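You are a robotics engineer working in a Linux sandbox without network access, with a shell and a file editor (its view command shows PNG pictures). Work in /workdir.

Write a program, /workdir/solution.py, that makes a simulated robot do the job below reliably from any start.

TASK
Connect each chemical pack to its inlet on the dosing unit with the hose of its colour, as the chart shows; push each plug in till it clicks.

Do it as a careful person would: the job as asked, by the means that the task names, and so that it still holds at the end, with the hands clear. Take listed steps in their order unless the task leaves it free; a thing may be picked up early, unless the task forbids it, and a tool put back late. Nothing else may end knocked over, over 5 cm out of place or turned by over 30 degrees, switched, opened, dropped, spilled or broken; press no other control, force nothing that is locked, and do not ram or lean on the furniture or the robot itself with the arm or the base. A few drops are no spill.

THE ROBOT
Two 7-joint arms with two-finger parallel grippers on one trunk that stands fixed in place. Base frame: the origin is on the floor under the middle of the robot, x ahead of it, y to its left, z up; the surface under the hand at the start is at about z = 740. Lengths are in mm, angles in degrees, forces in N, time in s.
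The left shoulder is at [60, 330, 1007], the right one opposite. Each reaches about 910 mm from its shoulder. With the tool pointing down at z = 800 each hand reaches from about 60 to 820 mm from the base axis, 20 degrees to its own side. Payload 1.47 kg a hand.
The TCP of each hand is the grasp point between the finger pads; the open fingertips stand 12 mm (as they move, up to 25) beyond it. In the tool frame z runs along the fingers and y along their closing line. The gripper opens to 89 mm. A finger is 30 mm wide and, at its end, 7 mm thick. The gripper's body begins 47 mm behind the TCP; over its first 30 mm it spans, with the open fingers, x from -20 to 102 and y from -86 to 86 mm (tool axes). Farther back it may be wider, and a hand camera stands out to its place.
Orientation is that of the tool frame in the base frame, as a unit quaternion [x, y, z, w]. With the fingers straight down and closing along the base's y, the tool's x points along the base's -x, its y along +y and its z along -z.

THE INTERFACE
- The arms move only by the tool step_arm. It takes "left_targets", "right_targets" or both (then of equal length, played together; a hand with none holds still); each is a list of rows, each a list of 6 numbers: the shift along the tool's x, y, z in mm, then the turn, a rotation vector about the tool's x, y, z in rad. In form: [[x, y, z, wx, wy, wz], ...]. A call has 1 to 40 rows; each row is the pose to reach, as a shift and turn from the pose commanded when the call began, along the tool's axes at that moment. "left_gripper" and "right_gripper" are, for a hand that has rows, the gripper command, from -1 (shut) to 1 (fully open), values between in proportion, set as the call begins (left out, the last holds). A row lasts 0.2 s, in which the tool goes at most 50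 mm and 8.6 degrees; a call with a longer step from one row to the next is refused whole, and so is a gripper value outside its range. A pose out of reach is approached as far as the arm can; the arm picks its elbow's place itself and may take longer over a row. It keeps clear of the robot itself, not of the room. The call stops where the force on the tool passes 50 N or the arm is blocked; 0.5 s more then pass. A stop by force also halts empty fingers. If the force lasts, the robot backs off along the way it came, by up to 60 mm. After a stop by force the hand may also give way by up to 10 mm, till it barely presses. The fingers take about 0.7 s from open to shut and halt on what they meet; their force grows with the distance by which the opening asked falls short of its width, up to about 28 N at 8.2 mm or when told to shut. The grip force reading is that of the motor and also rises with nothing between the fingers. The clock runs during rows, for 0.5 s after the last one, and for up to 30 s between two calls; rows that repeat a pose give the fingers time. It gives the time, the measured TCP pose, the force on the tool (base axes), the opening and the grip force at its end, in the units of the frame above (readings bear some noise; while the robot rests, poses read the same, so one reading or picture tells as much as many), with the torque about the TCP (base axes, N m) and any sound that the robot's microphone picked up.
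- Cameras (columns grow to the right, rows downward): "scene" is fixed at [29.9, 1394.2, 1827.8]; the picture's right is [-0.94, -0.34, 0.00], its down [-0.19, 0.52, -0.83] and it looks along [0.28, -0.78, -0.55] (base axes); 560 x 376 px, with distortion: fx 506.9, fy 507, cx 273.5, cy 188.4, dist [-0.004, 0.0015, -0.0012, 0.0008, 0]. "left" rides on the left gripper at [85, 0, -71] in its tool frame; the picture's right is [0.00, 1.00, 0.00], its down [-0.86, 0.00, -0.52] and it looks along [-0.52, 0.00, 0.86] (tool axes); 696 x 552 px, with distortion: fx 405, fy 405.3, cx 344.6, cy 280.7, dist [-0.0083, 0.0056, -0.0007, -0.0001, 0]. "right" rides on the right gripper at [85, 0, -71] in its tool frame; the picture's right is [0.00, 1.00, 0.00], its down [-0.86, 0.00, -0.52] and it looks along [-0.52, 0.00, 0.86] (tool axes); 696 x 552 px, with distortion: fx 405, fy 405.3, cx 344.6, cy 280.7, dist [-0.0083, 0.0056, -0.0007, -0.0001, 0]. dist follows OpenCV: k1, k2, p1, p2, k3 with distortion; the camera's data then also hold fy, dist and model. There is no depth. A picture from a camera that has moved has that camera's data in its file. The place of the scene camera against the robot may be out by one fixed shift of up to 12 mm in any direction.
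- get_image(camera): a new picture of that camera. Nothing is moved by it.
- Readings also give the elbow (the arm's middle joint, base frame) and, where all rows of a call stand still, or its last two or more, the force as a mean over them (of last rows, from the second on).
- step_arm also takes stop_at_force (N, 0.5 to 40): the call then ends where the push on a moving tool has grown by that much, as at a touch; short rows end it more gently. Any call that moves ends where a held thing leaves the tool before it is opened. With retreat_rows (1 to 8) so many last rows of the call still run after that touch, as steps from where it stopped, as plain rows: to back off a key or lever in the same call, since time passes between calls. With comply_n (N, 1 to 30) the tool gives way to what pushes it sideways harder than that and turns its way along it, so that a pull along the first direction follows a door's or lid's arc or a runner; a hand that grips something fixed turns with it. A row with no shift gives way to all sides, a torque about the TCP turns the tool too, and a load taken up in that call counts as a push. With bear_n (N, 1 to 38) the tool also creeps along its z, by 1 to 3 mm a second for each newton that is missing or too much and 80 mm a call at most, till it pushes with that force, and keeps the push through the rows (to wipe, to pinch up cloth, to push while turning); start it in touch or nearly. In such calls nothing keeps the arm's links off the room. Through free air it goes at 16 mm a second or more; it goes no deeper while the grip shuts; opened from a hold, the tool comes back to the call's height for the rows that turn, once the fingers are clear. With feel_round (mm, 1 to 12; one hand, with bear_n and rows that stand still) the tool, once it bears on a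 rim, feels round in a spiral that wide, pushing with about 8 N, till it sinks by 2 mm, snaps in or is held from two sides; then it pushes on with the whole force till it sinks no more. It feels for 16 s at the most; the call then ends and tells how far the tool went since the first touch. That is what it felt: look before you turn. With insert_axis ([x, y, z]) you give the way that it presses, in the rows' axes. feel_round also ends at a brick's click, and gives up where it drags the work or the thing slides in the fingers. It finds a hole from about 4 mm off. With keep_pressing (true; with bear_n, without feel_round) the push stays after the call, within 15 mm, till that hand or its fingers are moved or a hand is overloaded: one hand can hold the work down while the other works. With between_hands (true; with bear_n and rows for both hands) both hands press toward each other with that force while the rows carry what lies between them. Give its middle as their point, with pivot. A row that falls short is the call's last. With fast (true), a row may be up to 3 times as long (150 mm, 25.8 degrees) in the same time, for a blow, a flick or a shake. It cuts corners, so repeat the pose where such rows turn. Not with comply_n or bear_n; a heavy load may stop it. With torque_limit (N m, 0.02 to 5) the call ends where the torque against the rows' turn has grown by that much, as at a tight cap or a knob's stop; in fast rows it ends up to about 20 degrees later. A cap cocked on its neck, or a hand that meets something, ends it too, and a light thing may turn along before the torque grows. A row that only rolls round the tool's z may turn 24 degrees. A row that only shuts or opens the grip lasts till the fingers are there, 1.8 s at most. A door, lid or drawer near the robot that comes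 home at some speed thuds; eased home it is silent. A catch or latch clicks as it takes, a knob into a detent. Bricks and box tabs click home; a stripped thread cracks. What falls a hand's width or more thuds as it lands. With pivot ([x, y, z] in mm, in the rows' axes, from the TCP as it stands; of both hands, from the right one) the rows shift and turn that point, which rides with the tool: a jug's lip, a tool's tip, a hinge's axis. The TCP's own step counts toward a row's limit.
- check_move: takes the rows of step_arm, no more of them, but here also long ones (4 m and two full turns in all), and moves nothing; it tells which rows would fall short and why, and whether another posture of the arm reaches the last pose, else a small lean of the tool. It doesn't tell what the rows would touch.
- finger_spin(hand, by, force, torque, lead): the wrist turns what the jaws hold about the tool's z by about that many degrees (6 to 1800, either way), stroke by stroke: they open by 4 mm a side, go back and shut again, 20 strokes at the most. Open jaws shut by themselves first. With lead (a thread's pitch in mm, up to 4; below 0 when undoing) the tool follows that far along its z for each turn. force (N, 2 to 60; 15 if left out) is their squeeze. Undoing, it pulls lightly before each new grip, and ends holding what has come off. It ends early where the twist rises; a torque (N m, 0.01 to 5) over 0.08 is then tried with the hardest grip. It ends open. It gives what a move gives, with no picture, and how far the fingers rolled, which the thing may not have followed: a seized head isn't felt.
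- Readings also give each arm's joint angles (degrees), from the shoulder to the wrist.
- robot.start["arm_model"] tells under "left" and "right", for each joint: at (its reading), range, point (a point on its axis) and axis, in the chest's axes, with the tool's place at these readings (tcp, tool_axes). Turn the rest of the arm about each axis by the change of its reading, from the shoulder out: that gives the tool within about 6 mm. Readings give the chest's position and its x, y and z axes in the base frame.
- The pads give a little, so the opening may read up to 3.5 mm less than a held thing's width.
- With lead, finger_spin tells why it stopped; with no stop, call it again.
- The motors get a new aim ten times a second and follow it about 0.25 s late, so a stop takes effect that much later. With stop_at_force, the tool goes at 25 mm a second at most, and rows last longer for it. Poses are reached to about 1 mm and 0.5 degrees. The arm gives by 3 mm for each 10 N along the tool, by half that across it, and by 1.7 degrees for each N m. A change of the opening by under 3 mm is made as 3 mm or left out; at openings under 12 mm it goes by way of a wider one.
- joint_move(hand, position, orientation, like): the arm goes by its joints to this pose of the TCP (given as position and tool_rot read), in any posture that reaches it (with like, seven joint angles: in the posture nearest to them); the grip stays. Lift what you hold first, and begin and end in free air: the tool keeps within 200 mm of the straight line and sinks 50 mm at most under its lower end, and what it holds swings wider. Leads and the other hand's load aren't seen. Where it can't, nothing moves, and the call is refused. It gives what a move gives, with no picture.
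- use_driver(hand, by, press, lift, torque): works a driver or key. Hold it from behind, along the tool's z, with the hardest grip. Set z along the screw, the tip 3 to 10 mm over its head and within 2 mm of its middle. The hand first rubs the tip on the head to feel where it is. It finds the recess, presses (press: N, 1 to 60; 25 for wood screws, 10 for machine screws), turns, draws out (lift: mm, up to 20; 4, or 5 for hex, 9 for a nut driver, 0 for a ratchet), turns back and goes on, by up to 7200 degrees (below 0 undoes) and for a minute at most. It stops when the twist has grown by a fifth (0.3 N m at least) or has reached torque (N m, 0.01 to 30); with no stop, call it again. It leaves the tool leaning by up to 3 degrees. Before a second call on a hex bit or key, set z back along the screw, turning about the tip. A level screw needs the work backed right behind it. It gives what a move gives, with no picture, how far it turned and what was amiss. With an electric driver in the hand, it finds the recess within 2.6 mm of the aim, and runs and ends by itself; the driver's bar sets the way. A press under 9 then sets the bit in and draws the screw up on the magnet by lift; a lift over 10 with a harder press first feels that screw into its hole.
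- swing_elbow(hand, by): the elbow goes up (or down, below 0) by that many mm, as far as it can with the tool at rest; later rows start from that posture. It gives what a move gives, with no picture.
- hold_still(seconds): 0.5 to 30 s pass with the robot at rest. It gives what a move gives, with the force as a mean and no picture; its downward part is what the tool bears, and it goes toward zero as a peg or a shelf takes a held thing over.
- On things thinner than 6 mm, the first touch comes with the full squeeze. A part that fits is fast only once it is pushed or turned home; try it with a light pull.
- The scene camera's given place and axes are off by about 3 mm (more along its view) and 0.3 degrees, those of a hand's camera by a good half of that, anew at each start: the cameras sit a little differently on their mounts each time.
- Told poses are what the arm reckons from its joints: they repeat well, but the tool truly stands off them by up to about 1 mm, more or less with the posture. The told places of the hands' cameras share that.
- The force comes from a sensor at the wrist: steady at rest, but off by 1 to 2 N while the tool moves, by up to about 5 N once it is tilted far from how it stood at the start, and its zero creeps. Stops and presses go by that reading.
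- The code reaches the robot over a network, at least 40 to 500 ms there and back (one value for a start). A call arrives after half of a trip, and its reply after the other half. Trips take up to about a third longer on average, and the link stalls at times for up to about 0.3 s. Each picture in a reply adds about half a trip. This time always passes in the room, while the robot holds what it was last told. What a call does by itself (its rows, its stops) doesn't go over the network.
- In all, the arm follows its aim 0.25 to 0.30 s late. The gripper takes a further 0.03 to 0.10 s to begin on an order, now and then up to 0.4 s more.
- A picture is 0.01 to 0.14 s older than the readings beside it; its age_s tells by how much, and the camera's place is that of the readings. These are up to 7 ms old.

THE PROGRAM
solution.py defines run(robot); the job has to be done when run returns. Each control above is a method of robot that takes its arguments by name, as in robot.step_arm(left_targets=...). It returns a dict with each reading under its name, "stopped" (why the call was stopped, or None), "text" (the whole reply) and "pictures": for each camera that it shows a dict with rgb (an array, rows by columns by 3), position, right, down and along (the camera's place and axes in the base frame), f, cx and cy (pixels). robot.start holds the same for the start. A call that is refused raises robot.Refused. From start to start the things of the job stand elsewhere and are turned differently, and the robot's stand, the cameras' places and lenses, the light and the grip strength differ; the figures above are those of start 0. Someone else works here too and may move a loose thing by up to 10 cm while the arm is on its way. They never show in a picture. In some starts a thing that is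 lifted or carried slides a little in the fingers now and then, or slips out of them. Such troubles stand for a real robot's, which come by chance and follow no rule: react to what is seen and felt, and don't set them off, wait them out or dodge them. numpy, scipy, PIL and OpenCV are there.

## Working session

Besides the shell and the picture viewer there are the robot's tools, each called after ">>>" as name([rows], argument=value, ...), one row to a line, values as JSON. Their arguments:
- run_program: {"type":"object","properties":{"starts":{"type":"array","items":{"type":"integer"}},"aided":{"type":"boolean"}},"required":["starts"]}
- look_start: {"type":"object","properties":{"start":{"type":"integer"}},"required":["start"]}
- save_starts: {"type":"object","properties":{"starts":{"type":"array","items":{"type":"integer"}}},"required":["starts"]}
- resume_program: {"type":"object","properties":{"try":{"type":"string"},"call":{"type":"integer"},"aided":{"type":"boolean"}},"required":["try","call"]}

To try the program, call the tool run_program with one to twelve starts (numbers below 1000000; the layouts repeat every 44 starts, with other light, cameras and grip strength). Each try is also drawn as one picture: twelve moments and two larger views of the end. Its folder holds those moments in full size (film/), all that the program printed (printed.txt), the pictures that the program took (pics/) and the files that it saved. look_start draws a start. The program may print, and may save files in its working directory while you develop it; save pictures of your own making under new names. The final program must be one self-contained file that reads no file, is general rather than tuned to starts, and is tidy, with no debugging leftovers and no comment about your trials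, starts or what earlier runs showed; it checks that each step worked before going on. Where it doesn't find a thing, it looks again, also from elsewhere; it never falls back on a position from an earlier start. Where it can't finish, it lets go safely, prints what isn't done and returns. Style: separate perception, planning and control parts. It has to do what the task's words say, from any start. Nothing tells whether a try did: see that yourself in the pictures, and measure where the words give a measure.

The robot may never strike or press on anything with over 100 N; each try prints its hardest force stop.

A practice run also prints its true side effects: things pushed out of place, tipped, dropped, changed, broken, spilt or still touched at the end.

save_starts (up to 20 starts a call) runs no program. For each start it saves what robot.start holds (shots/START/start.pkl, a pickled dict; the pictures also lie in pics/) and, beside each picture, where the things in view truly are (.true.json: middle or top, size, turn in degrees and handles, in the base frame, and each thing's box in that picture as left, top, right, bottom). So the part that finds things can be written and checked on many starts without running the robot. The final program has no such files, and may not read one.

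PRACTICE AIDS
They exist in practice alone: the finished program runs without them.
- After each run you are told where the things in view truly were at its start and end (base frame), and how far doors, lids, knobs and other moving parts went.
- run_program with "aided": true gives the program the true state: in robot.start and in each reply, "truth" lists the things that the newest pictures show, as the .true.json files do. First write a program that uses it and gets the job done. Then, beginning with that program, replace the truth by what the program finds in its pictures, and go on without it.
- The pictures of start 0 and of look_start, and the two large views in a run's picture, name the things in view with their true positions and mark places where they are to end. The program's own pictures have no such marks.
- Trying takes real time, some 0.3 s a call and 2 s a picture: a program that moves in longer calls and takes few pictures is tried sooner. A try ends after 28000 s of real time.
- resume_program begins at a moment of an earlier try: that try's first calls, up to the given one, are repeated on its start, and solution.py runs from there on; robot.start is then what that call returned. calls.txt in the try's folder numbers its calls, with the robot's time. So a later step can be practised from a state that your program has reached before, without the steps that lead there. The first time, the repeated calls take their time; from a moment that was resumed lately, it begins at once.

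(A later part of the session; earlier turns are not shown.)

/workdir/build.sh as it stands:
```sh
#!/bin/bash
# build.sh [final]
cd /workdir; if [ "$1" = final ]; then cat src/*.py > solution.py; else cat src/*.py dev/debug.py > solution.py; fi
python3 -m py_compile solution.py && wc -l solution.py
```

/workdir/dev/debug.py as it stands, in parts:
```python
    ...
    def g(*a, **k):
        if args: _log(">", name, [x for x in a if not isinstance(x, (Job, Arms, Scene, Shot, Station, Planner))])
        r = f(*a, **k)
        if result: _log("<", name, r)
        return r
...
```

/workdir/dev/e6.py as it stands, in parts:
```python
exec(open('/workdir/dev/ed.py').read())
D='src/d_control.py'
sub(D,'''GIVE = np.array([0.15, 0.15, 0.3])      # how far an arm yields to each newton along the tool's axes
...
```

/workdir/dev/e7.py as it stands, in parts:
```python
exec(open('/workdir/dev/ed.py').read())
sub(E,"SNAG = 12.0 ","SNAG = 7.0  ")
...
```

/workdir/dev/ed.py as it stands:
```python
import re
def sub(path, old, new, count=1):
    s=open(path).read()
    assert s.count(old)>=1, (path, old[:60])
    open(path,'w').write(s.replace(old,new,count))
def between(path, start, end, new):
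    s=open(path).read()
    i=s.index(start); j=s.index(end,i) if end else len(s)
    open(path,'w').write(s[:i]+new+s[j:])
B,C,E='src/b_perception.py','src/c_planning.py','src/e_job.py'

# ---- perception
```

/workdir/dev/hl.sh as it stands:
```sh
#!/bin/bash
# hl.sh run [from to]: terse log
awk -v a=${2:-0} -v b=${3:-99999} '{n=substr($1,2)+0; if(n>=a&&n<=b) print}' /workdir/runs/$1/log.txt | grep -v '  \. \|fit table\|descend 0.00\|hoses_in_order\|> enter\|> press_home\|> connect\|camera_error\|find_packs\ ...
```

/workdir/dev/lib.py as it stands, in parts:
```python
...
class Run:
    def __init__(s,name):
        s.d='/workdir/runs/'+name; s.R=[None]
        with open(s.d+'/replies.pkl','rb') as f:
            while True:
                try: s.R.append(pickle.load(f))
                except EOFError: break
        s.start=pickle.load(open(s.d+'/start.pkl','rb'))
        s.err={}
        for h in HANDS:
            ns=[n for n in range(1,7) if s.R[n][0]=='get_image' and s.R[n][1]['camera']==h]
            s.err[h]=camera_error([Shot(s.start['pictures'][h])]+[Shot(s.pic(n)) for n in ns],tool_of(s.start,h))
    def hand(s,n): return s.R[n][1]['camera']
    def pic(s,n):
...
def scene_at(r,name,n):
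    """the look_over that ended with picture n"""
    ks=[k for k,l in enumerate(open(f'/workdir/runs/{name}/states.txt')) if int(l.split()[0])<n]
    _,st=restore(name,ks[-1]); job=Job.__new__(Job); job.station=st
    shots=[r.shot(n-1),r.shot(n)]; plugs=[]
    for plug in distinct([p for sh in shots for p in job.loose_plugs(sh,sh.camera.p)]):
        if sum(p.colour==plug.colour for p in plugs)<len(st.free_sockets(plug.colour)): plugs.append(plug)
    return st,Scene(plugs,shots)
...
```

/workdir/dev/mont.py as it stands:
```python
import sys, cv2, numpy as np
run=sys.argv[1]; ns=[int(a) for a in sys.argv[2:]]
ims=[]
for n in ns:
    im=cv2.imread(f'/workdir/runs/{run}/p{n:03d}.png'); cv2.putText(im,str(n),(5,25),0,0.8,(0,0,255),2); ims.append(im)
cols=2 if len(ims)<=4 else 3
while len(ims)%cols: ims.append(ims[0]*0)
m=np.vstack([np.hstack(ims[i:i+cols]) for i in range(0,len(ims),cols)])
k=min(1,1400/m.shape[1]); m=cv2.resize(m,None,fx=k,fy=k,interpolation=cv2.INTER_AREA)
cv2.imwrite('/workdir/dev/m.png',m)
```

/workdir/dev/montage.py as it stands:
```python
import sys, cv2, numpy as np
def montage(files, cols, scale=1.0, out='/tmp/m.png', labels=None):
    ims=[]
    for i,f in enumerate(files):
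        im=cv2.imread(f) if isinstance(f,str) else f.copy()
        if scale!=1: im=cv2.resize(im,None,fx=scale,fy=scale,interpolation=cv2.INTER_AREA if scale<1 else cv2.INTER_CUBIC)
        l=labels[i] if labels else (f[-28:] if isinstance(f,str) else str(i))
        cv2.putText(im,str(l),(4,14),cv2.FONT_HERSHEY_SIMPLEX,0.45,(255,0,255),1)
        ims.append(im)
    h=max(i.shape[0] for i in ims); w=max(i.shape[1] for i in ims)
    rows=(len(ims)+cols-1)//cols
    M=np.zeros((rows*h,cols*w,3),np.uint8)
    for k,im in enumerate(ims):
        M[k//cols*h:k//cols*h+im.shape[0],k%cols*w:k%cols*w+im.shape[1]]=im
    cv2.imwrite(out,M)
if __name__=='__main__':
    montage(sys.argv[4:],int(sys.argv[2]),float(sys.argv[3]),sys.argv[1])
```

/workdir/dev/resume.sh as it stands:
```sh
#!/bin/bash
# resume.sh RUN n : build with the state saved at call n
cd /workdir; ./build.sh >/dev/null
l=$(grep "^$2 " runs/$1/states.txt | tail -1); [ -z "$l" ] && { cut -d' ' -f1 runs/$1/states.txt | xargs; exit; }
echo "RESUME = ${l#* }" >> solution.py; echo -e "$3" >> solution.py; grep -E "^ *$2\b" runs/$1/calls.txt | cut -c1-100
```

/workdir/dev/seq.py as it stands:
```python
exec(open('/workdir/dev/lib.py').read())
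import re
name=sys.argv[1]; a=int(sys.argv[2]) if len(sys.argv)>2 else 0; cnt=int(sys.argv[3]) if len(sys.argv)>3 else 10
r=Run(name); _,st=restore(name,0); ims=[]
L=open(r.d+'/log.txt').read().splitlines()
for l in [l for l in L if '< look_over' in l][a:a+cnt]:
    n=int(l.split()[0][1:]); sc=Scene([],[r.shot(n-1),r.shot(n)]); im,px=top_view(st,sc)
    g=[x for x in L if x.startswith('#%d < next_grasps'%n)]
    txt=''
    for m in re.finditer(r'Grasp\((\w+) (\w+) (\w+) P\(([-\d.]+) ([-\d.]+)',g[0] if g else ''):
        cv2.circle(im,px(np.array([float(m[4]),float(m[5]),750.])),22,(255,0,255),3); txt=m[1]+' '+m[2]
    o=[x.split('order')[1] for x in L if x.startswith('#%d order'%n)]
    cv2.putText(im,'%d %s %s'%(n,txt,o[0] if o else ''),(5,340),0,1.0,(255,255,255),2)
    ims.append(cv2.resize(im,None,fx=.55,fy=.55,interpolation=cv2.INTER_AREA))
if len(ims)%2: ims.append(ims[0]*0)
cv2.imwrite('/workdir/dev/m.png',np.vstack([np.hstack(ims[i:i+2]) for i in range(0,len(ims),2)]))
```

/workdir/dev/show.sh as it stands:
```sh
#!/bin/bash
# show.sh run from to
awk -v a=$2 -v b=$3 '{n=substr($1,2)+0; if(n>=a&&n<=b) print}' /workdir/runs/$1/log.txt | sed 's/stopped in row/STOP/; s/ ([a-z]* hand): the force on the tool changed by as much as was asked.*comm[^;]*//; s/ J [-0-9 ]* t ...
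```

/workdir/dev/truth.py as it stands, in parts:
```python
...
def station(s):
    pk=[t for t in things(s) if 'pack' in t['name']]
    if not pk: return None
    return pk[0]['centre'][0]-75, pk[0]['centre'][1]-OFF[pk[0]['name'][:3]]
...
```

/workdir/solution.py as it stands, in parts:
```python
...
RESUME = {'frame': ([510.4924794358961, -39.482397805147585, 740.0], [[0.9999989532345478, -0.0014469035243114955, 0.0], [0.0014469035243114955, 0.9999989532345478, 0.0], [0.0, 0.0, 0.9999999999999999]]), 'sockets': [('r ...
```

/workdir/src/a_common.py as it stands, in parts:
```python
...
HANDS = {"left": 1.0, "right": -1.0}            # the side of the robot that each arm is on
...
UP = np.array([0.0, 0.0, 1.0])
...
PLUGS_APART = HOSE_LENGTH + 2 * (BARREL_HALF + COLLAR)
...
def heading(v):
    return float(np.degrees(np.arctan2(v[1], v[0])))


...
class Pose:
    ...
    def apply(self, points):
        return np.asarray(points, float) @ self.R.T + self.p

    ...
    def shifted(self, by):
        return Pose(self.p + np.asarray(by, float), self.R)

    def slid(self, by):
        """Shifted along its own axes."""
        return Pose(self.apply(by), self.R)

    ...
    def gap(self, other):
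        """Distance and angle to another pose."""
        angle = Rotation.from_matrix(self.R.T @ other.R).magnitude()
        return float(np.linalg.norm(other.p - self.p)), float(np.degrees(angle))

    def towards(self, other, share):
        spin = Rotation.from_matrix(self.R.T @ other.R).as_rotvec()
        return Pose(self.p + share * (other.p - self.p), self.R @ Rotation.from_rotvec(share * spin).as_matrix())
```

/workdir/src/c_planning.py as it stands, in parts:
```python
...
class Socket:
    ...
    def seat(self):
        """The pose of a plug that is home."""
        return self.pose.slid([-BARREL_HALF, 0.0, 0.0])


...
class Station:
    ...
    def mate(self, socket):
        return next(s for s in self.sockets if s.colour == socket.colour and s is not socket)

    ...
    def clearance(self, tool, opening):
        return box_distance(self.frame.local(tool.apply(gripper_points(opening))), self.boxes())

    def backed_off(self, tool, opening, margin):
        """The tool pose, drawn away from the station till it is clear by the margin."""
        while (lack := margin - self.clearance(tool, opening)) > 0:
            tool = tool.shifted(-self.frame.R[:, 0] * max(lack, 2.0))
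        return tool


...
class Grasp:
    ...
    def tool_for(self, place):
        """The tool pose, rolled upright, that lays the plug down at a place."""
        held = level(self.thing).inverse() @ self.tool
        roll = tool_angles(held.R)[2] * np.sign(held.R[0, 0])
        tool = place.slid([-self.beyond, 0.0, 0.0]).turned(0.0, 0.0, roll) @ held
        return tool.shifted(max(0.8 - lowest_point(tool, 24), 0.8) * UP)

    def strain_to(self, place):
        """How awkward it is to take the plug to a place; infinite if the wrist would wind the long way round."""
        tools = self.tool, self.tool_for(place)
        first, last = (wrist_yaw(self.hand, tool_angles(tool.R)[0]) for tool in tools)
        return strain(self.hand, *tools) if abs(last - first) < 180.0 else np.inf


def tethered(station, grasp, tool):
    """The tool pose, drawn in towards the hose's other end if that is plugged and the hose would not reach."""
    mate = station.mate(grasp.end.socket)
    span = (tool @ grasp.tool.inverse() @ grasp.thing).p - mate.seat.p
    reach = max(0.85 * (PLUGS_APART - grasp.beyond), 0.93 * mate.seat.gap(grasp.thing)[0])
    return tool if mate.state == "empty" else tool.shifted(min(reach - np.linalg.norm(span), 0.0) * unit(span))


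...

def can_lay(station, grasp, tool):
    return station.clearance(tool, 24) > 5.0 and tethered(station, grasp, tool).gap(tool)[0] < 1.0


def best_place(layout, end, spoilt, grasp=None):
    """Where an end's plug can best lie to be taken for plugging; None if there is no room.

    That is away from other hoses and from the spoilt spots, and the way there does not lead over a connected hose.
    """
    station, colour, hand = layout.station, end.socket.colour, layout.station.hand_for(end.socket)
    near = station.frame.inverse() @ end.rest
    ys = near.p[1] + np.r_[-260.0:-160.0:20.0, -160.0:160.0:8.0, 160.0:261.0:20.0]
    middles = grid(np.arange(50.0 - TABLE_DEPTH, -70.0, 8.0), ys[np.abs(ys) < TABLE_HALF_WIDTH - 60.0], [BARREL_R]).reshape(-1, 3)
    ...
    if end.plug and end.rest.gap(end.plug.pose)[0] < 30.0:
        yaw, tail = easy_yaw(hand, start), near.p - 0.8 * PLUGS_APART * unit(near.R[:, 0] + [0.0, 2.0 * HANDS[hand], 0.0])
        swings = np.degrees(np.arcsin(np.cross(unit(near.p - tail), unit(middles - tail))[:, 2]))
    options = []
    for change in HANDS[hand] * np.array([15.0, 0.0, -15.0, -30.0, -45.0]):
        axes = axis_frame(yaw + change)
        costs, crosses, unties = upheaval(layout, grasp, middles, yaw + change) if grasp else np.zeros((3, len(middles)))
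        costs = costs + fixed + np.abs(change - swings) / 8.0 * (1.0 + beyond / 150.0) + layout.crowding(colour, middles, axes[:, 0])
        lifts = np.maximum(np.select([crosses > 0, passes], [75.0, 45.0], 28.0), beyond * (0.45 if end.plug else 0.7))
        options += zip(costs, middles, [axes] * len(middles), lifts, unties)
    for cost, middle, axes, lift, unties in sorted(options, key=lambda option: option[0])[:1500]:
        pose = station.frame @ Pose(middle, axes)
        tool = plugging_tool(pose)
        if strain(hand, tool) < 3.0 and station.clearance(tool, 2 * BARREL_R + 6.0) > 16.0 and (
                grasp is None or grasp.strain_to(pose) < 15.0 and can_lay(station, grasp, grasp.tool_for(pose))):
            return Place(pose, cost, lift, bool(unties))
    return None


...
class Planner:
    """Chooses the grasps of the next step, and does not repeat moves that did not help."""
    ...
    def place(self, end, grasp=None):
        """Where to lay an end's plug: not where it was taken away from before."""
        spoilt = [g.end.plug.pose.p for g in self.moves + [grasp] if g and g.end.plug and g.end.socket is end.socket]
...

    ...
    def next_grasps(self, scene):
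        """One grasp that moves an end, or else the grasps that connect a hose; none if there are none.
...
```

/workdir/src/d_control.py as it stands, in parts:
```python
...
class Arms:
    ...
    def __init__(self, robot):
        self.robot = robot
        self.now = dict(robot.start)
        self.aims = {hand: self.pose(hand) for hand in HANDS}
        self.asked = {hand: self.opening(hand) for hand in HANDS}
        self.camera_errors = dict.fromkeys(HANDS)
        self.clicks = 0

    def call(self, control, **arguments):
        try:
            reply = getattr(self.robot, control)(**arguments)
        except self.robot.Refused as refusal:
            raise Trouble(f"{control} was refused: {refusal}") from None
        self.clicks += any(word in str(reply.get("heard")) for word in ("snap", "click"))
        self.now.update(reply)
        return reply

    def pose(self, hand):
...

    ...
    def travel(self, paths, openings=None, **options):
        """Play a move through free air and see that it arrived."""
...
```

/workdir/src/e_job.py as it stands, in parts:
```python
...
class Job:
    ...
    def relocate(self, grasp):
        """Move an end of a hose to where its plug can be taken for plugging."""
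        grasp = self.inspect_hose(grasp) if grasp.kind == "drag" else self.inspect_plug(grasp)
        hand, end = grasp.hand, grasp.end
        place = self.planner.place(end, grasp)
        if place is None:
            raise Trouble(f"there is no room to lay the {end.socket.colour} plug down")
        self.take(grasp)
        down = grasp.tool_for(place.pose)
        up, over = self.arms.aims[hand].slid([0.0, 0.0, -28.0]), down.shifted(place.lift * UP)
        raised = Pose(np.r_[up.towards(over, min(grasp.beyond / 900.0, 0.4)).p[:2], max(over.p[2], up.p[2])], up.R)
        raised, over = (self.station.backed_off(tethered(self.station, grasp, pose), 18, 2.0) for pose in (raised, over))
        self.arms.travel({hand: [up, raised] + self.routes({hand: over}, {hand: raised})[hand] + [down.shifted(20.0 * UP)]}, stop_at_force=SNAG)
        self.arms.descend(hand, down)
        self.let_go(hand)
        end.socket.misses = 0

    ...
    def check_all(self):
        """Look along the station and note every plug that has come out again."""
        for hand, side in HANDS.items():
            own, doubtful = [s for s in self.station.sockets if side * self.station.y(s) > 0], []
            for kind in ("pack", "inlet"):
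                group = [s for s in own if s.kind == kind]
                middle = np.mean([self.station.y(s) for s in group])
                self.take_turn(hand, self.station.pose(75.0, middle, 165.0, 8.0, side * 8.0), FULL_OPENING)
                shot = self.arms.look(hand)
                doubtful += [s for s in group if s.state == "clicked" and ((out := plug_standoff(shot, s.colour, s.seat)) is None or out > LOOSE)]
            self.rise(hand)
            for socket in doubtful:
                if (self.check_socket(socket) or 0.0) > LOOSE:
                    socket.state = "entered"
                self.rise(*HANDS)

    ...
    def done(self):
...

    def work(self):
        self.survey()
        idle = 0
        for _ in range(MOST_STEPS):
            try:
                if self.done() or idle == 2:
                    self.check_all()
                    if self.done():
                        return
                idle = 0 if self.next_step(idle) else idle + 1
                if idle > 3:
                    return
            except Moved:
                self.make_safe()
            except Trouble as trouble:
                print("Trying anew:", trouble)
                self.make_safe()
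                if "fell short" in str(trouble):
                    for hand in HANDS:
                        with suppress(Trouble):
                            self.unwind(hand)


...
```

```bash
cd /workdir && grep -n "next_grasps\|TROUBLE\|place \|STOP\|stopped\|HEARD" runs/015_start13/log.txt | sed 's/Grasp//g; s/\.[0-9]\([ |)]\)/\1/g; s/ J [-0-9 ]* t/ t/' | cut -d: -f2- | cut -c1-130 | uniq | head -70; python3 - <<'E'
import re
s=open('/workdir/dev/lib.py').read()
if 'RESUME' not in s:
    s=s.replace("""        s.err={}
        for h in HANDS:
""","""        s.err={}
        d=eval(open(s.d+'/states.txt').readline().split(' ',1)[1])   # RESUME-safe
        s.err={h:Pose(np.array(e[0]),np.array(e[1])) for h,e in d['errors'].items()}
        for h in []:
""")
    open('/workdir/dev/lib.py','w').write(s)
E
python3 dev/seq.py 015_start13 0 16
```

```text
#4    . place blue inlet drag 34.65 (P(384 101 749|85 0 0), 0.20, 236.78, False)
#4 < next_grasps ((drag blue right P(256 -356 765|-4 -0 0) c26 b338))
#6    . place blue inlet drag 41.17 (P(384 101 749|85 0 0), 0.20, 235.10, False)
#11    . r 20 P(327 -319 953|1 0 0) F [2 -0 -4.2] o4 t692/735 stopped in row 6 (right hand): the force on the tool changed by as m
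#11 TROUBLE a move through the air was stopped
#20    . place blue inlet drag 34.19 (P(384 101 749|85 0 0), 0.20, 237.59, False)
#20 < next_grasps ((drag blue right P(260 -312 765|-17 -0 0) c26 b339))
#22    . place blue inlet drag 40.01 (P(368 93 749|85 0 0), 0.72, 220.34, False)
#36    . place blue inlet drag 34.28 (P(384 101 749|85 0 0), 0.20, 240.26, False)
#36 < next_grasps ((drag blue right P(261 -333 765|-10 -0 0) c26 b343))
#38    . place blue inlet drag 44.32 (P(368 93 749|85 0 0), 0.72, 225.86, False)
#41    . r 6 P(245 -314 768|-14 0 -7) F [0 -0 1.9] o18 t770/846 stopped in row 6 (right hand): the force on the tool changed by as
#53    . place blue inlet drag 39.55 (P(368 93 749|85 0 0), 0.72, 221.52, False)
#53 < next_grasps ((drag blue right P(238 -318 767|-46 -0 -7) c31 b316))
#55    . place blue inlet drag 46.11 (P(352 85 749|85 0 0), 1.61, 212.95, False)
#60    . r 20 P(321 -261 962|-68 -0 -3) F [2 -1 -4.8] o5 t831/933 stopped in row 13 (right hand): the force on the tool changed by
#60 TROUBLE a move through the air was stopped
#63    . r 6 P(323 -261 771|-69 -0 -3) F [-0 0 2.2] o5 t843/950 stopped in row 6 (right hand): the force on the tool changed by as
#69    . place blue inlet drag 40.78 (P(360 93 749|85 0 0), 1.08, 214.64, False)
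#69 < next_grasps ((drag blue right P(231 -301 767|-82 0 -7) c32 b307))
#71    . place blue inlet drag 45.57 (P(352 85 749|85 0 0), 1.61, 207.19, False)
#84    . place blue inlet drag 41.98 (P(384 101 749|85 0 0), 0.20, 234.72, False)
#84 < next_grasps ((drag blue right P(252 -357 767|-0 0 7) c28 b335))
#86    . place blue inlet drag 40.44 (P(384 101 749|85 0 0), 0.20, 250.01, False)
#91    . r 20 P(341 -325 932|6 -0 -0) F [2 -0 -4.5] o4 t920/1045 stopped in row 6 (right hand): the force on the tool changed by a
#91 TROUBLE a move through the air was stopped
#100    . place blue inlet drag 41.57 (P(384 101 749|85 0 0), 0.20, 243.16, False)
#100 < next_grasps ((drag blue right P(266 -372 765|11 -0 0) c27 b347))
#102    . place blue inlet drag 42.54 (P(384 101 749|85 0 0), 0.20, 254.66, False)
#107    . r 20 P(358 -333 955|21 -0 0) F [1 -0 -5.0] o4 t962/1093 stopped in row 6 (right hand): the force on the tool changed by 
#107 TROUBLE a move through the air was stopped
#108    . r 20 P(358 -333 858|21 -0 0) F [-0 0 0.6] o4 t967/1099 stopped in row 20 (right hand): the force on the tool changed by 
#114    . place blue inlet drag 40.62 (P(368 93 749|85 0 0), 0.72, 220.87, False)
#114 < next_grasps ((drag blue right P(235 -345 767|-53 -0 -7) c32 b316))
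#116    . place blue inlet drag 47.24 (P(360 93 749|85 0 0), 1.08, 217.64, False)
#130    . place blue inlet drag 42.23 (P(384 101 749|85 0 0), 0.20, 248.24, False)
#130 < next_grasps ((drag blue right P(272 -342 765|14 -0 0) c28 b355))
#132    . place blue inlet drag 36.89 (P(384 101 749|85 0 0), 0.20, 267.48, False)
#137    . r 20 P(362 -326 921|20 -0 -0) F [2 -0 -4.4] o4 t1043/1191 stopped in row 6 (right hand): the force on the tool changed b
#137 TROUBLE a move through the air was stopped
#143 HEARD pop
#146    . place blue inlet drag 33.26 (P(384 101 749|85 0 0), 0.20, 278.54, False)
#146 < next_grasps ((drag blue right P(328 -290 765|-28 -0 0) c25 b398))
#148 TROUBLE the blue hose cannot be pinched there
#152    . place blue inlet shift 51.00 (P(312 -252 749|15 0 0), 4.51, 45.00, False)
#152    . place blue inlet drag 25.27 (P(392 -188 749|15 0 0), 3.28, 45.00, False)
#152 < next_grasps ((drag blue right P(314 -219 765|-19 -0 0) c17 b68))
#154    . place blue inlet drag 26.09 (P(400 -188 749|15 0 0), 3.05, 41.66, False)
#167 < next_grasps ((plug blue left P(386 -177 770|25 26 0) c1 b0))
#218    . place blue pack drag 31.69 (P(377 -585 749|-84 0 0), 0.20, 245.35, False)
#218 < next_grasps ((drag blue right P(265 -122 765|-150 -0 0) c23 b350))
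#222    . place blue pack drag 37.15 (P(385 -585 749|-84 0 0), 0.20, 230.94, False)
#236    . place blue pack drag 31.59 (P(385 -585 749|-84 0 0), 0.20, 243.41, False)
#236 < next_grasps ((drag blue right P(444 -355 765|-39 -0 0) c23 b348))
#238    . place blue pack drag 32.37 (P(377 -593 749|-84 0 0), 0.45, 259.71, False)
#251 < next_grasps ((plug blue right P(346 -345 770|-83 26 0) c0 b0))
#265    . r 7 P(470 -351 810|-0 26 0) F [-4 -0 3.3] o17 t1369/1556 stopped in row 4 (right hand): the force on the tool changed by
```

View /workdir/dev/m.png

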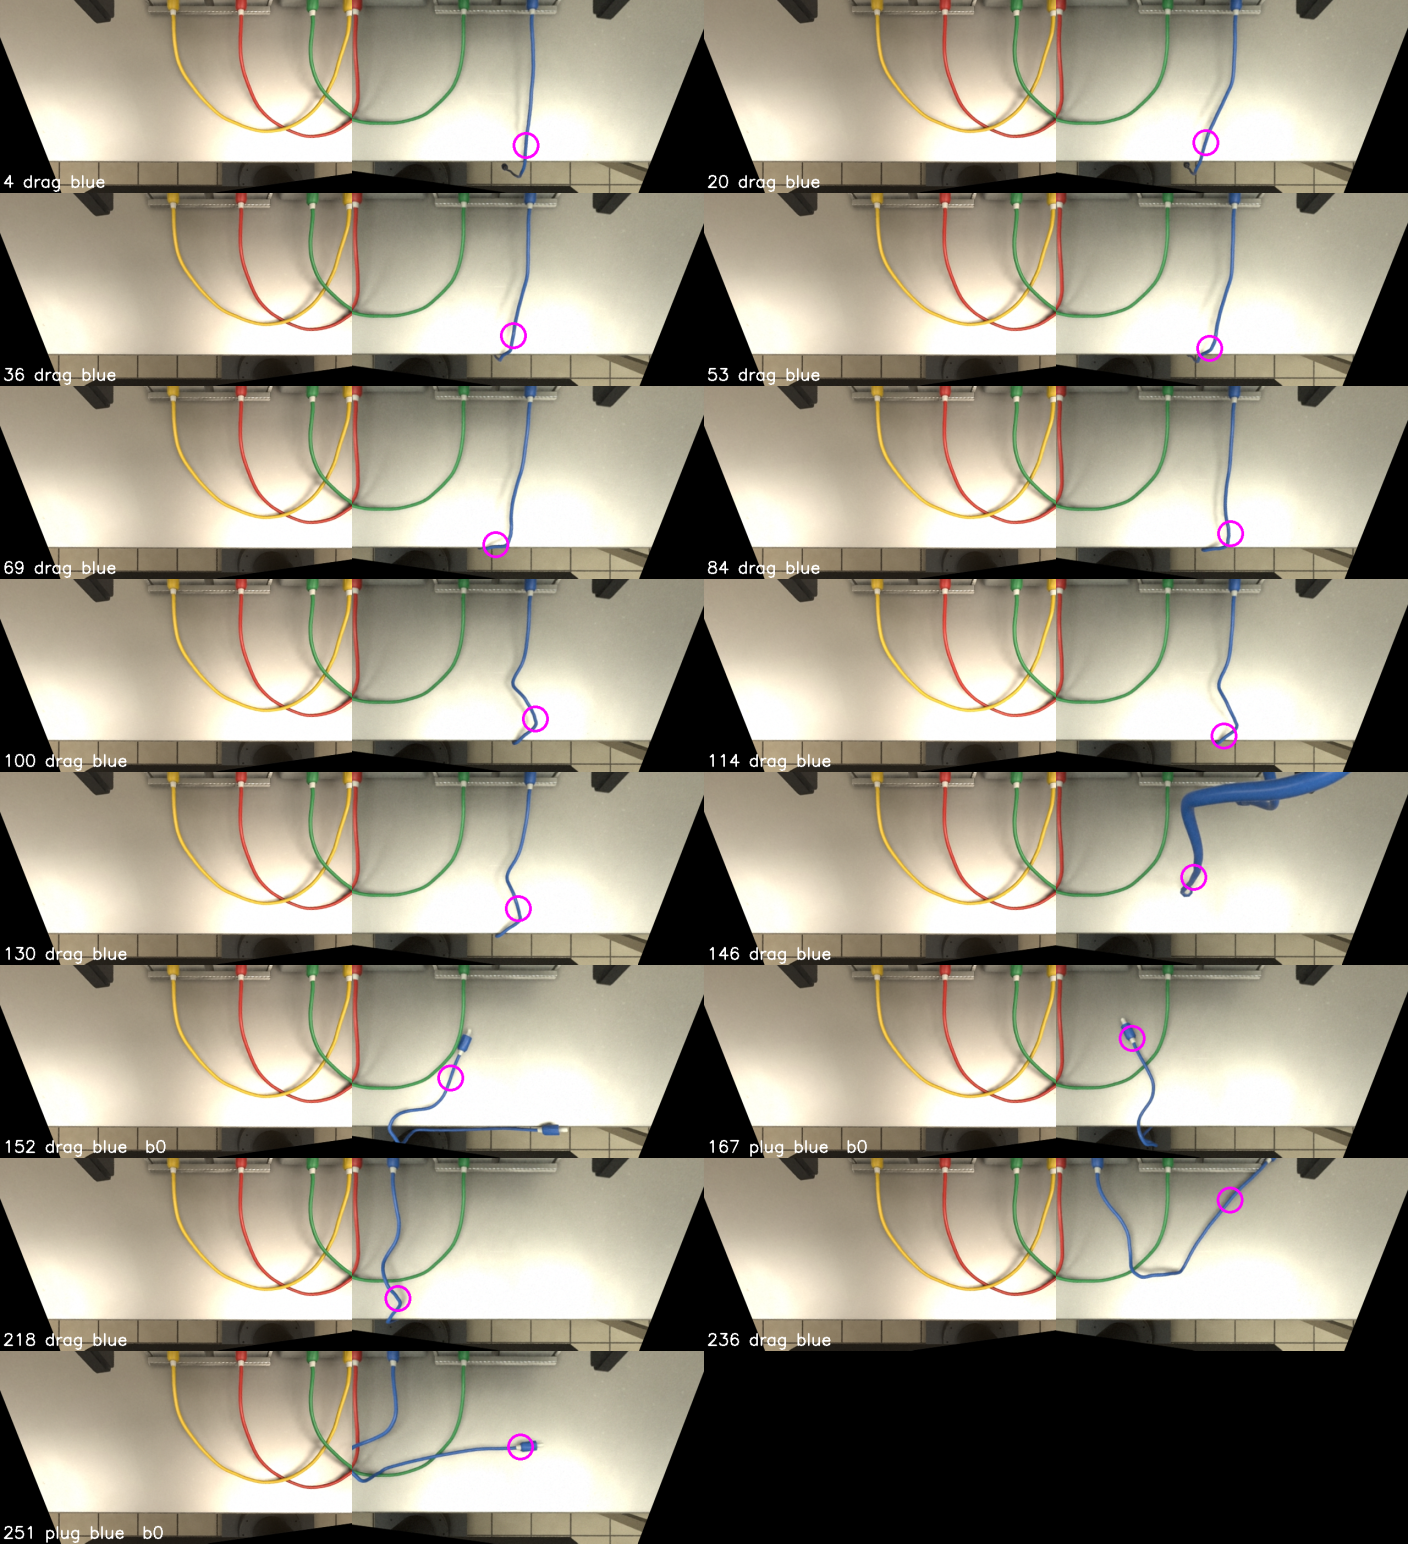

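```bash
cd /workdir && python3 - <<'EOF'
exec(open('/workdir/dev/ed.py').read())
D='src/d_control.py'
sub(C,"    reach = max(0.85 * (PLUGS_APART - grasp.beyond), 0.93 * mate.seat.gap(grasp.thing)[0])\n","    reach = 0.9 * (PLUGS_APART - grasp.beyond) - 35.0\n")
between(C,"def can_lay(","def best_place(","""def can_lay(station, grasp, pose, lift):
    tool = grasp.tool_for(pose)
    over = tool.shifted(lift * UP)
    return grasp.strain_to(pose) < 15.0 and station.clearance(tool, 24) > 5.0 and tethered(station, grasp, over).gap(over)[0] < 1.0


""")
sub(C,"grasp is None or grasp.strain_to(pose) < 15.0 and can_lay(station, grasp, grasp.tool_for(pose))):","grasp is None or can_lay(station, grasp, pose, lift)):")
sub(C,"beyond * (0.45 if end.plug else 0.7))","beyond * (0.45 if end.plug else 0.6))")
sub(D,"        self.clicks = 0\n","        self.clicks = 0\n        self.popped = False         # whether a plug was heard to come out\n")
sub(D,"        self.now.update(reply)\n","        self.popped |= \"pop\" in str(reply.get(\"heard\"))\n        self.now.update(reply)\n")
sub(E,"if self.done() or idle == 2:","if self.done() or self.arms.popped or idle == 2:")
sub(E,'''note every plug that has come out again."""
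''','''note every plug that has come out again."""
        self.arms.popped = False
''')
EOF
python3 dev/t4.py 014_start13:10 015_start13:12; python3 - <<'EOF'
exec(open('/workdir/dev/lib.py').read())
for name,n in (('014_start13',335),('015_start13',218),('015_start13',236)):
    r=Run(name); st,sc=scene_at(r,name,n); pl=Planner(st); g,=pl.next_grasps(sc); p=pl.place(g.end,g)
    print(np.round(g.thing.p),round(g.beyond),p and (np.round(p.pose.p),round(heading(p.pose.R[:,0])),round(p.lift),round(p.cost),np.round(g.tool_for(p.pose).p)))
EOF
```

```text
014_start13:10  bL:d35+40 [('drag', 'blue', 'right')] 2.0 s
015_start13:12  bR:d32+999 [('drag', 'blue', 'right')] 6.1 s
[ 257. -357.  743.] 339 (array([352., -27., 749.]), 100, 204, 40, array([ 412., -361.,  772.]))
[ 266. -123.  743.] 350 None
[ 444. -356.  743.] 348 None
```

```bash
cd /workdir && python3 - <<'EOF'
exec(open('/workdir/dev/ed.py').read())
between(C,"def can_lay(","def best_place(","""def can_lay(station, grasp, pose):
    tool = grasp.tool_for(pose)
    return grasp.strain_to(pose) < 15.0 and station.clearance(tool, 24) > 5.0 and tethered(station, grasp, tool).gap(tool)[0] < 1.0


def moving_stops(station, grasp, place):
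    \"\"\"The tool poses by which an end is moved: straight up, to its full height, and over the place.

    A hose that hangs from its socket over the table's edge is hauled up close to that socket.
    \"\"\"
    mate = station.mate(grasp.end.socket)
    up, over = grasp.tool.slid([0.0, 0.0, -28.0]), grasp.tool_for(place.pose).shifted(place.lift * UP)
    raised = up.towards(over, min(grasp.beyond / 900.0, 0.4))
    if grasp.end.plug is None and mate.state != "empty":
        raised = Pose(mate.pose.apply([-100.0, 0.0, 0.0]), raised.R)
    raised = Pose(np.r_[raised.p[:2], max(over.p[2], up.p[2])], up.R)
    return [up] + [station.backed_off(tethered(station, grasp, tool), 18, 2.0) for tool in (raised, over)]


""")
sub(C,"can_lay(station, grasp, pose, lift)):","can_lay(station, grasp, pose)):")
sub(C,"beyond * (0.45 if end.plug else 0.6))","beyond * (0.45 if end.plug else 0.7))")
between(E,"        up, over = self.arms.aims[hand].slid","        self.arms.travel({hand: [up, raised]","        up, raised, over = moving_stops(self.station, grasp, place)\n")
EOF
python3 - <<'EOF'
exec(open('/workdir/dev/lib.py').read())
for name,n in (('014_start13',335),('015_start13',218),('015_start13',236)):
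    r=Run(name); st,sc=scene_at(r,name,n); pl=Planner(st); t=time.time(); g,=pl.next_grasps(sc); p=pl.place(g.end,g)
    print(np.round(g.thing.p),round(g.beyond),p and (np.round(p.pose.p),round(heading(p.pose.R[:,0])),round(p.lift),round(p.cost),np.round(g.tool_for(p.pose).p)),[np.round(q.p) for q in moving_stops(st,g,p)],time.time()-t)
EOF
dev/resume.sh 014_start13 331 "MOST_STEPS = 6"
```

```text
[ 257. -357.  743.] 339 (array([392., 101., 749.]), 85, 237, 1, array([ 363., -237.,  772.])) [array([ 257., -357.,  794.]), array([ 424., -354.,  982.]), array([ 404., -273.,  950.])] 0.20883846282958984
[ 266. -123.  743.] 350 (array([ 353., -577.,  749.]), -100, 245, 8, array([ 414., -232.,  772.])) [array([ 266., -123.,  794.]), array([ 427., -130.,  973.]), array([ 436., -203.,  960.])] 0.7611274719238281
[ 444. -356.  743.] 348 (array([ 393., -585.,  749.]), -85, 243, 1, array([ 362., -239.,  772.])) [array([ 444., -356.,  794.]), array([ 426., -130.,  975.]), array([ 406., -202.,  948.])] 0.269580602645874
331 664.0 s step_arm
```

>>> resume_program(try="014_start13", call=331)

```text
start 13: the program ran to its end; ended at 844 s after 80 calls; force stops 0; side effects: none; picture: runs/016_start13/film.png
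truly, at the start (base frame, mm): red hose middle [434.0, -155.0, 745.0]; red hose plug middle [483.0, 134.0, 749.0], turned -139.0 degrees; red hose plug middle [392.0, -444.0, 749.0], turned 64.0 degrees; blue hose middle [292.0, -102.0, 744.0]; blue hose plug middle [261.0, 189.0, 749.0], turned 177.0 degrees; blue hose plug middle [325.0, -393.0, 749.0], turned 22.0 degrees; green hose middle [445.0, -53.0, 745.0]; green hose plug middle [401.0, 235.0, 749.0], turned -44.0 degrees; green hose plug middle [452.0, -343.0, 749.0], turned -3.0 degrees; yellow hose middle [438.0, 91.0, 744.0]; yellow hose plug middle [477.0, 380.0, 749.0], turned 154.0 degrees; yellow hose plug middle [396.0, -198.0, 749.0], turned 135.0 degrees; detergent pack middle [585.0, 165.0, 825.0], turned -90.0 degrees; sanitiser pack middle [585.0, -245.0, 825.0], turned -90.0 degrees; descaler pack middle [585.0, 275.0, 825.0], turned -90.0 degrees; rinse aid pack middle [585.0, -355.0, 825.0], turned -90.0 degrees
truly, at the end (base frame, mm): red hose middle [357.0, 44.0, 767.0]; red hose plug middle [500.0, 165.0, 790.0], turned -53.0 degrees; red hose plug middle [499.0, -70.0, 790.0], turned -153.0 degrees; blue hose middle [357.0, -265.0, 769.0]; blue hose plug middle [499.0, -130.0, 790.0], turned -90.0 degrees; blue hose plug middle [498.0, -351.0, 790.0], turned 136.0 degrees; green hose middle [365.0, -96.0, 764.0]; green hose plug middle [499.0, 50.0, 790.0], turned 143.0 degrees; green hose plug middle [500.0, -244.0, 790.0], turned 176.0 degrees; yellow hose middle [362.0, 130.0, 766.0]; yellow hose plug middle [500.0, 275.0, 790.0], turned 22.0 degrees; yellow hose plug middle [499.0, -10.0, 790.0], turned -161.0 degrees; sanitiser pack middle [586.0, -245.0, 825.0], turned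 -90.0 degrees; rinse aid pack middle [585.0, -353.0, 825.0], turned -91.0 degrees; detergent pack middle [586.0, 165.0, 825.0], turned -90.0 degrees; descaler pack middle [586.0, 275.0, 825.0], turned -90.0 degrees
All four hoses are connected; all eight plugs clicked.
calls 80 real 170 s
```

```bash
cd /workdir && dev/hl.sh 016_start13 | grep -v tangle | head -30; dev/show.sh 016_start13 9 16 120; python3 dev/seq.py 016_start13 0 4
```

```text
#4 < look_over Scene()
#4 < next_grasps ((drag blue right P(257 -356 765|-4 -0 0) c26 b339))
#6 < inspect_hose (drag blue right P(252 -351 765|1 -0 0) c27 b335)
#20 < look_over Scene(b:237,-14/84)
#20 < next_grasps ((shift blue left P(236 -13 767|83 0 0) c0 b0))
#38 < look_over Scene(b:253,-180/75)
#38 order b0
#38 < next_grasps ((plug blue left P(249 -192 770|75 25 0) c1 b0))
#51 held 51 blue P(0 -0 0|0 0 0)
#51 hole 51 [0 -0 0.6]
#56 < push empty depth 8.79 F [-4 0 -1.7]
#65 < push clicked depth 15.15 F [-13 1 -4.1]
#69 > check_all ()
#71 standoff 71 red -2.00
#71 standoff 71 yellow -0.25
#73 standoff 73 yellow 0.50
#73 standoff 73 green -0.75
#77 standoff 77 green -0.50
#77 standoff 77 blue 2.75
#79 standoff 79 red -1.75
#79 standoff 79 blue -1.25
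#80 > make_safe ()
#80 END
#9    . r 6 P(252.9 -350.6 766.0|1.6 -0.1 -0.1) F [-0.6 0.5 0.1] o18.8 t680/12  
#9 < descend 0.00
#10    . r 3 P(252.9 -350.6 766.0|1.6 -0.0 -0.1) F [-0.6 0.3 -0.1] o4.8 t682/13  
#11    . r 20 P(407.3 -308.0 964.8|-67.6 -0.0 0.0) F [-0.8 0.2 -0.7] o4.8 t696/33  
#12    . r 11 P(355.4 -241.3 792.1|-94.8 0.0 -0.2) F [-0.7 0.2 0.1] o4.8 t706/44  
#13    . r 3 P(355.8 -240.6 780.5|-94.8 -0.2 -0.2) F [-0.4 0.2 0.8] o4.8 t707/47  
#14    . r 6 P(355.3 -240.4 772.6|-94.9 -0.0 0.0) F [-0.7 0.0 0.7] o4.8 t709/50  
#14 < descend 0.00
#15    . r 3 P(356.2 -240.9 772.8|-94.9 -0.0 0.0) F [-1.2 0.2 0.3] o27.6 t711/53  
#16    . r 5 P(355.9 -240.6 832.5|-94.9 -0.0 0.2) F [-0.6 -0.4 -0.2] o27.6 t713/56  
```

View /workdir/dev/m.png

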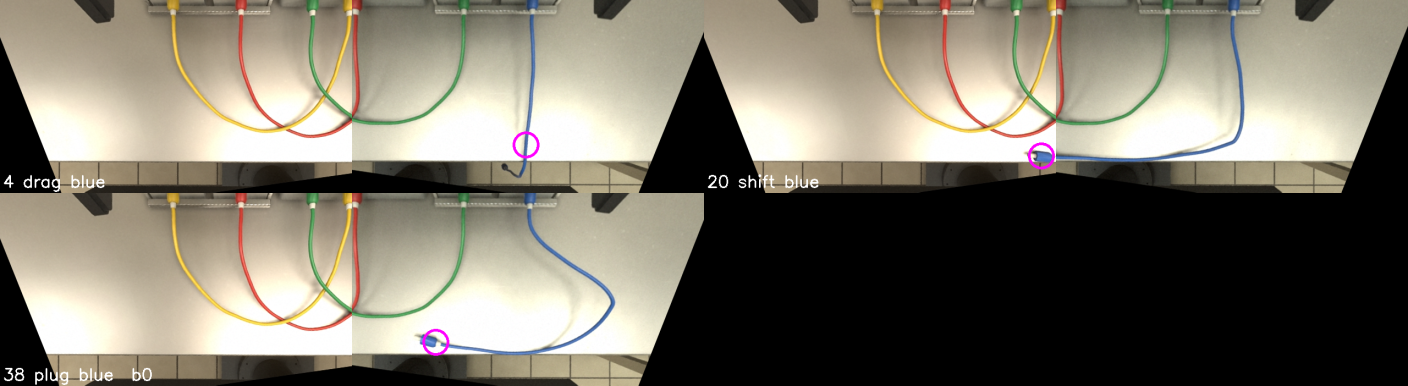

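```bash
cd /workdir && dev/resume.sh 014_start13 300 "MOST_STEPS = 8"
```

```text
300 599.0 s step_arm
```

>>> resume_program(try="014_start13", call=300)

```text
start 13: the program ran to its end; ended at 682 s after 42 calls; force stops 0; side effects: dosing rinse b on the floor; picture: runs/017_start13/film.png
truly, at the start (base frame, mm): red hose middle [434.0, -155.0, 745.0]; red hose plug middle [483.0, 134.0, 749.0], turned -139.0 degrees; red hose plug middle [392.0, -444.0, 749.0], turned 64.0 degrees; blue hose middle [292.0, -102.0, 744.0]; blue hose plug middle [261.0, 189.0, 749.0], turned 177.0 degrees; blue hose plug middle [325.0, -393.0, 749.0], turned 22.0 degrees; green hose middle [445.0, -53.0, 745.0]; green hose plug middle [401.0, 235.0, 749.0], turned -44.0 degrees; green hose plug middle [452.0, -343.0, 749.0], turned -3.0 degrees; yellow hose middle [438.0, 91.0, 744.0]; yellow hose plug middle [477.0, 380.0, 749.0], turned 154.0 degrees; yellow hose plug middle [396.0, -198.0, 749.0], turned 135.0 degrees; detergent pack middle [585.0, 165.0, 825.0], turned -90.0 degrees; sanitiser pack middle [585.0, -245.0, 825.0], turned -90.0 degrees; descaler pack middle [585.0, 275.0, 825.0], turned -90.0 degrees; rinse aid pack middle [585.0, -355.0, 825.0], turned -90.0 degrees
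truly, at the end (base frame, mm): red hose middle [357.0, 44.0, 767.0]; red hose plug middle [500.0, 165.0, 790.0], turned -52.0 degrees; red hose plug middle [499.0, -70.0, 790.0], turned -154.0 degrees; green hose middle [364.0, -98.0, 766.0]; green hose plug middle [499.0, 50.0, 790.0], turned 155.0 degrees; green hose plug middle [500.0, -244.0, 790.0], turned 177.0 degrees; yellow hose middle [361.0, 130.0, 766.0]; yellow hose plug middle [500.0, 275.0, 790.0], turned 21.0 degrees; yellow hose plug middle [499.0, -10.0, 790.0], turned -161.0 degrees; sanitiser pack middle [586.0, -245.0, 825.0], turned -90.0 degrees; detergent pack middle [586.0, 165.0, 825.0], turned -90.0 degrees; rinse aid pack middle [585.0, -355.0, 825.0], turned -90.0 degrees; descaler pack middle [586.0, 275.0, 825.0], turned -90.0 degrees
Not done: the blue hose at its pack, the blue hose at its inlet
calls 42 real 653 s
```

```bash
cd /workdir && dev/show.sh 017_start13 0 24 140; python3 dev/seq.py 017_start13 0 2; cp dev/m.png dev/m1.png; python3 dev/mont.py 017_start13 3 4 6 7 2>&1 | tail -1
```

```text
#1    . l 5 P(459.6 275.6 1029.7|0.1 25.1 -0.2) F [0.7 -0.6 0.0] o27.6 t601/558  
#1    . r 5 P(455.1 -10.7 1030.7|-0.1 27.5 0.5) F [-0.4 0.6 0.0] o27.6 t601/558  
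#2    . l 9 P(380.3 190.4 1069.8|8.3 -14.9 0.2) F [0.4 0.3 -0.1] o88.8 t603/559  
#2    . r 9 P(380.2 -268.8 1070.5|-8.1 -15.2 0.1) F [-0.5 0.6 0.4] o88.8 t603/559  
#4 < look_over Scene(b:325,-377/-78)
#4 tangle 
#4    . place blue inlet drag 33.41 (P(280.1 238.4 749.0|85.1 0.0 0.0), 10.60, 155.70, False)
#4    . place blue inlet drag 33.41 (P(280.1 238.4 749.0|85.1 0.0 0.0), 10.60, 155.70, False)
#4 < next_grasps (Grasp(drag blue right P(228.5 -28.2 765.9|-72.6 -0.0 0.0) c25.4 b222))
#5    . l 7 P(329.9 419.9 1100.3|40.1 -0.2 -0.4) F [0.5 -0.5 0.3] o88.8 t607/563  
#6    . r 13 P(235.7 -50.6 848.4|-72.9 -11.9 -0.1) F [-0.4 0.4 0.0] o18.4 t611/565  
#7 < inspect_hose Grasp(drag blue right P(223.4 -3.2 765.9|-78.8 -0.0 0.0) c25.8 b197)
#7    . place blue inlet drag 33.82 (P(280.1 238.4 749.0|85.1 0.0 0.0), 10.58, 137.95, False)
#8    . r 3 P(223.7 -2.9 826.0|-78.7 0.2 -0.1) F [-0.4 0.2 0.0] o18.4 t613/566  
#9    . r 11 P(223.9 -2.8 773.8|-78.7 -0.2 0.0) F [-0.4 0.8 0.3] o18.4 t616/568  
#10    . r 6 P(223.9 -3.1 765.4|-78.6 -0.2 0.1) F [-0.3 0.7 0.3] o18.4 t618/569 STOP 6
#10 < descend 0.69
#11    . r 2 P(223.9 -3.4 767.0|-78.6 -0.2 0.1) F [-0.1 0.3 0.1] o18.4 t620/570  
#12    . r 3 P(223.8 -3.4 766.9|-78.6 -0.2 0.1) F [-0.3 0.3 0.1] o5.6 t621/571  
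#13    . r 10 P(262.6 41.8 792.5|-95.3 0.3 -0.2) F [-0.4 0.4 0.4] o5.6 t634/587  
#14    . r 3 P(262.7 42.2 780.5|-95.3 0.3 -0.2) F [-0.4 0.2 0.6] o5.6 t636/589  
#15    . r 6 P(263.2 42.5 772.3|-94.8 -0.2 -0.1) F [-0.7 0.6 -0.1] o5.6 t638/592  
#15 < descend 0.00
#16    . r 3 P(263.2 42.5 772.4|-94.8 -0.2 -0.1) F [-0.6 0.5 0.1] o27.6 t640/594  
#17    . r 5 P(263.3 42.1 832.3|-94.8 -0.2 -0.1) F [-0.2 0.2 0.3] o27.6 t641/596  thud, thud, thud
#17 HEARD thud, thud, thud
#18    . r 6 P(262.4 42.1 1029.1|-94.8 -0.2 -0.1) F [-0.3 0.3 -0.3] o27.6 t643/598  
#19    . l 18 P(379.9 189.8 1070.0|8.1 -14.8 -0.1) F [0.4 -0.3 0.5] o88.8 t649/604  
#19    . r 18 P(379.8 -269.5 1071.1|-8.3 -14.9 -0.2) F [-0.8 0.4 -0.1] o88.8 t649/604  
#21 < look_over Scene()
#21 tangle 
#21 order b0
#21 < next_grasps ()
#22    . l 4 P(359.8 300.3 1069.1|8.1 -14.8 -0.1) F [0.2 -0.1 0.3] o88.8 t652/610  
#22    . r 4 P(359.8 -379.3 1070.8|-8.2 -14.9 -0.1) F [-0.2 0.2 0.2] o88.8 t652/610  
#24 < look_over Scene()
#24 tangle 
#24 order b0
#24 < next_grasps ()
#24 > check_all ()
ValueError: all the input arrays must have same number of dimensions, but the array at index 0 has 1 dimension(s) and the array at index 1 has 3 dimension(s)
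```

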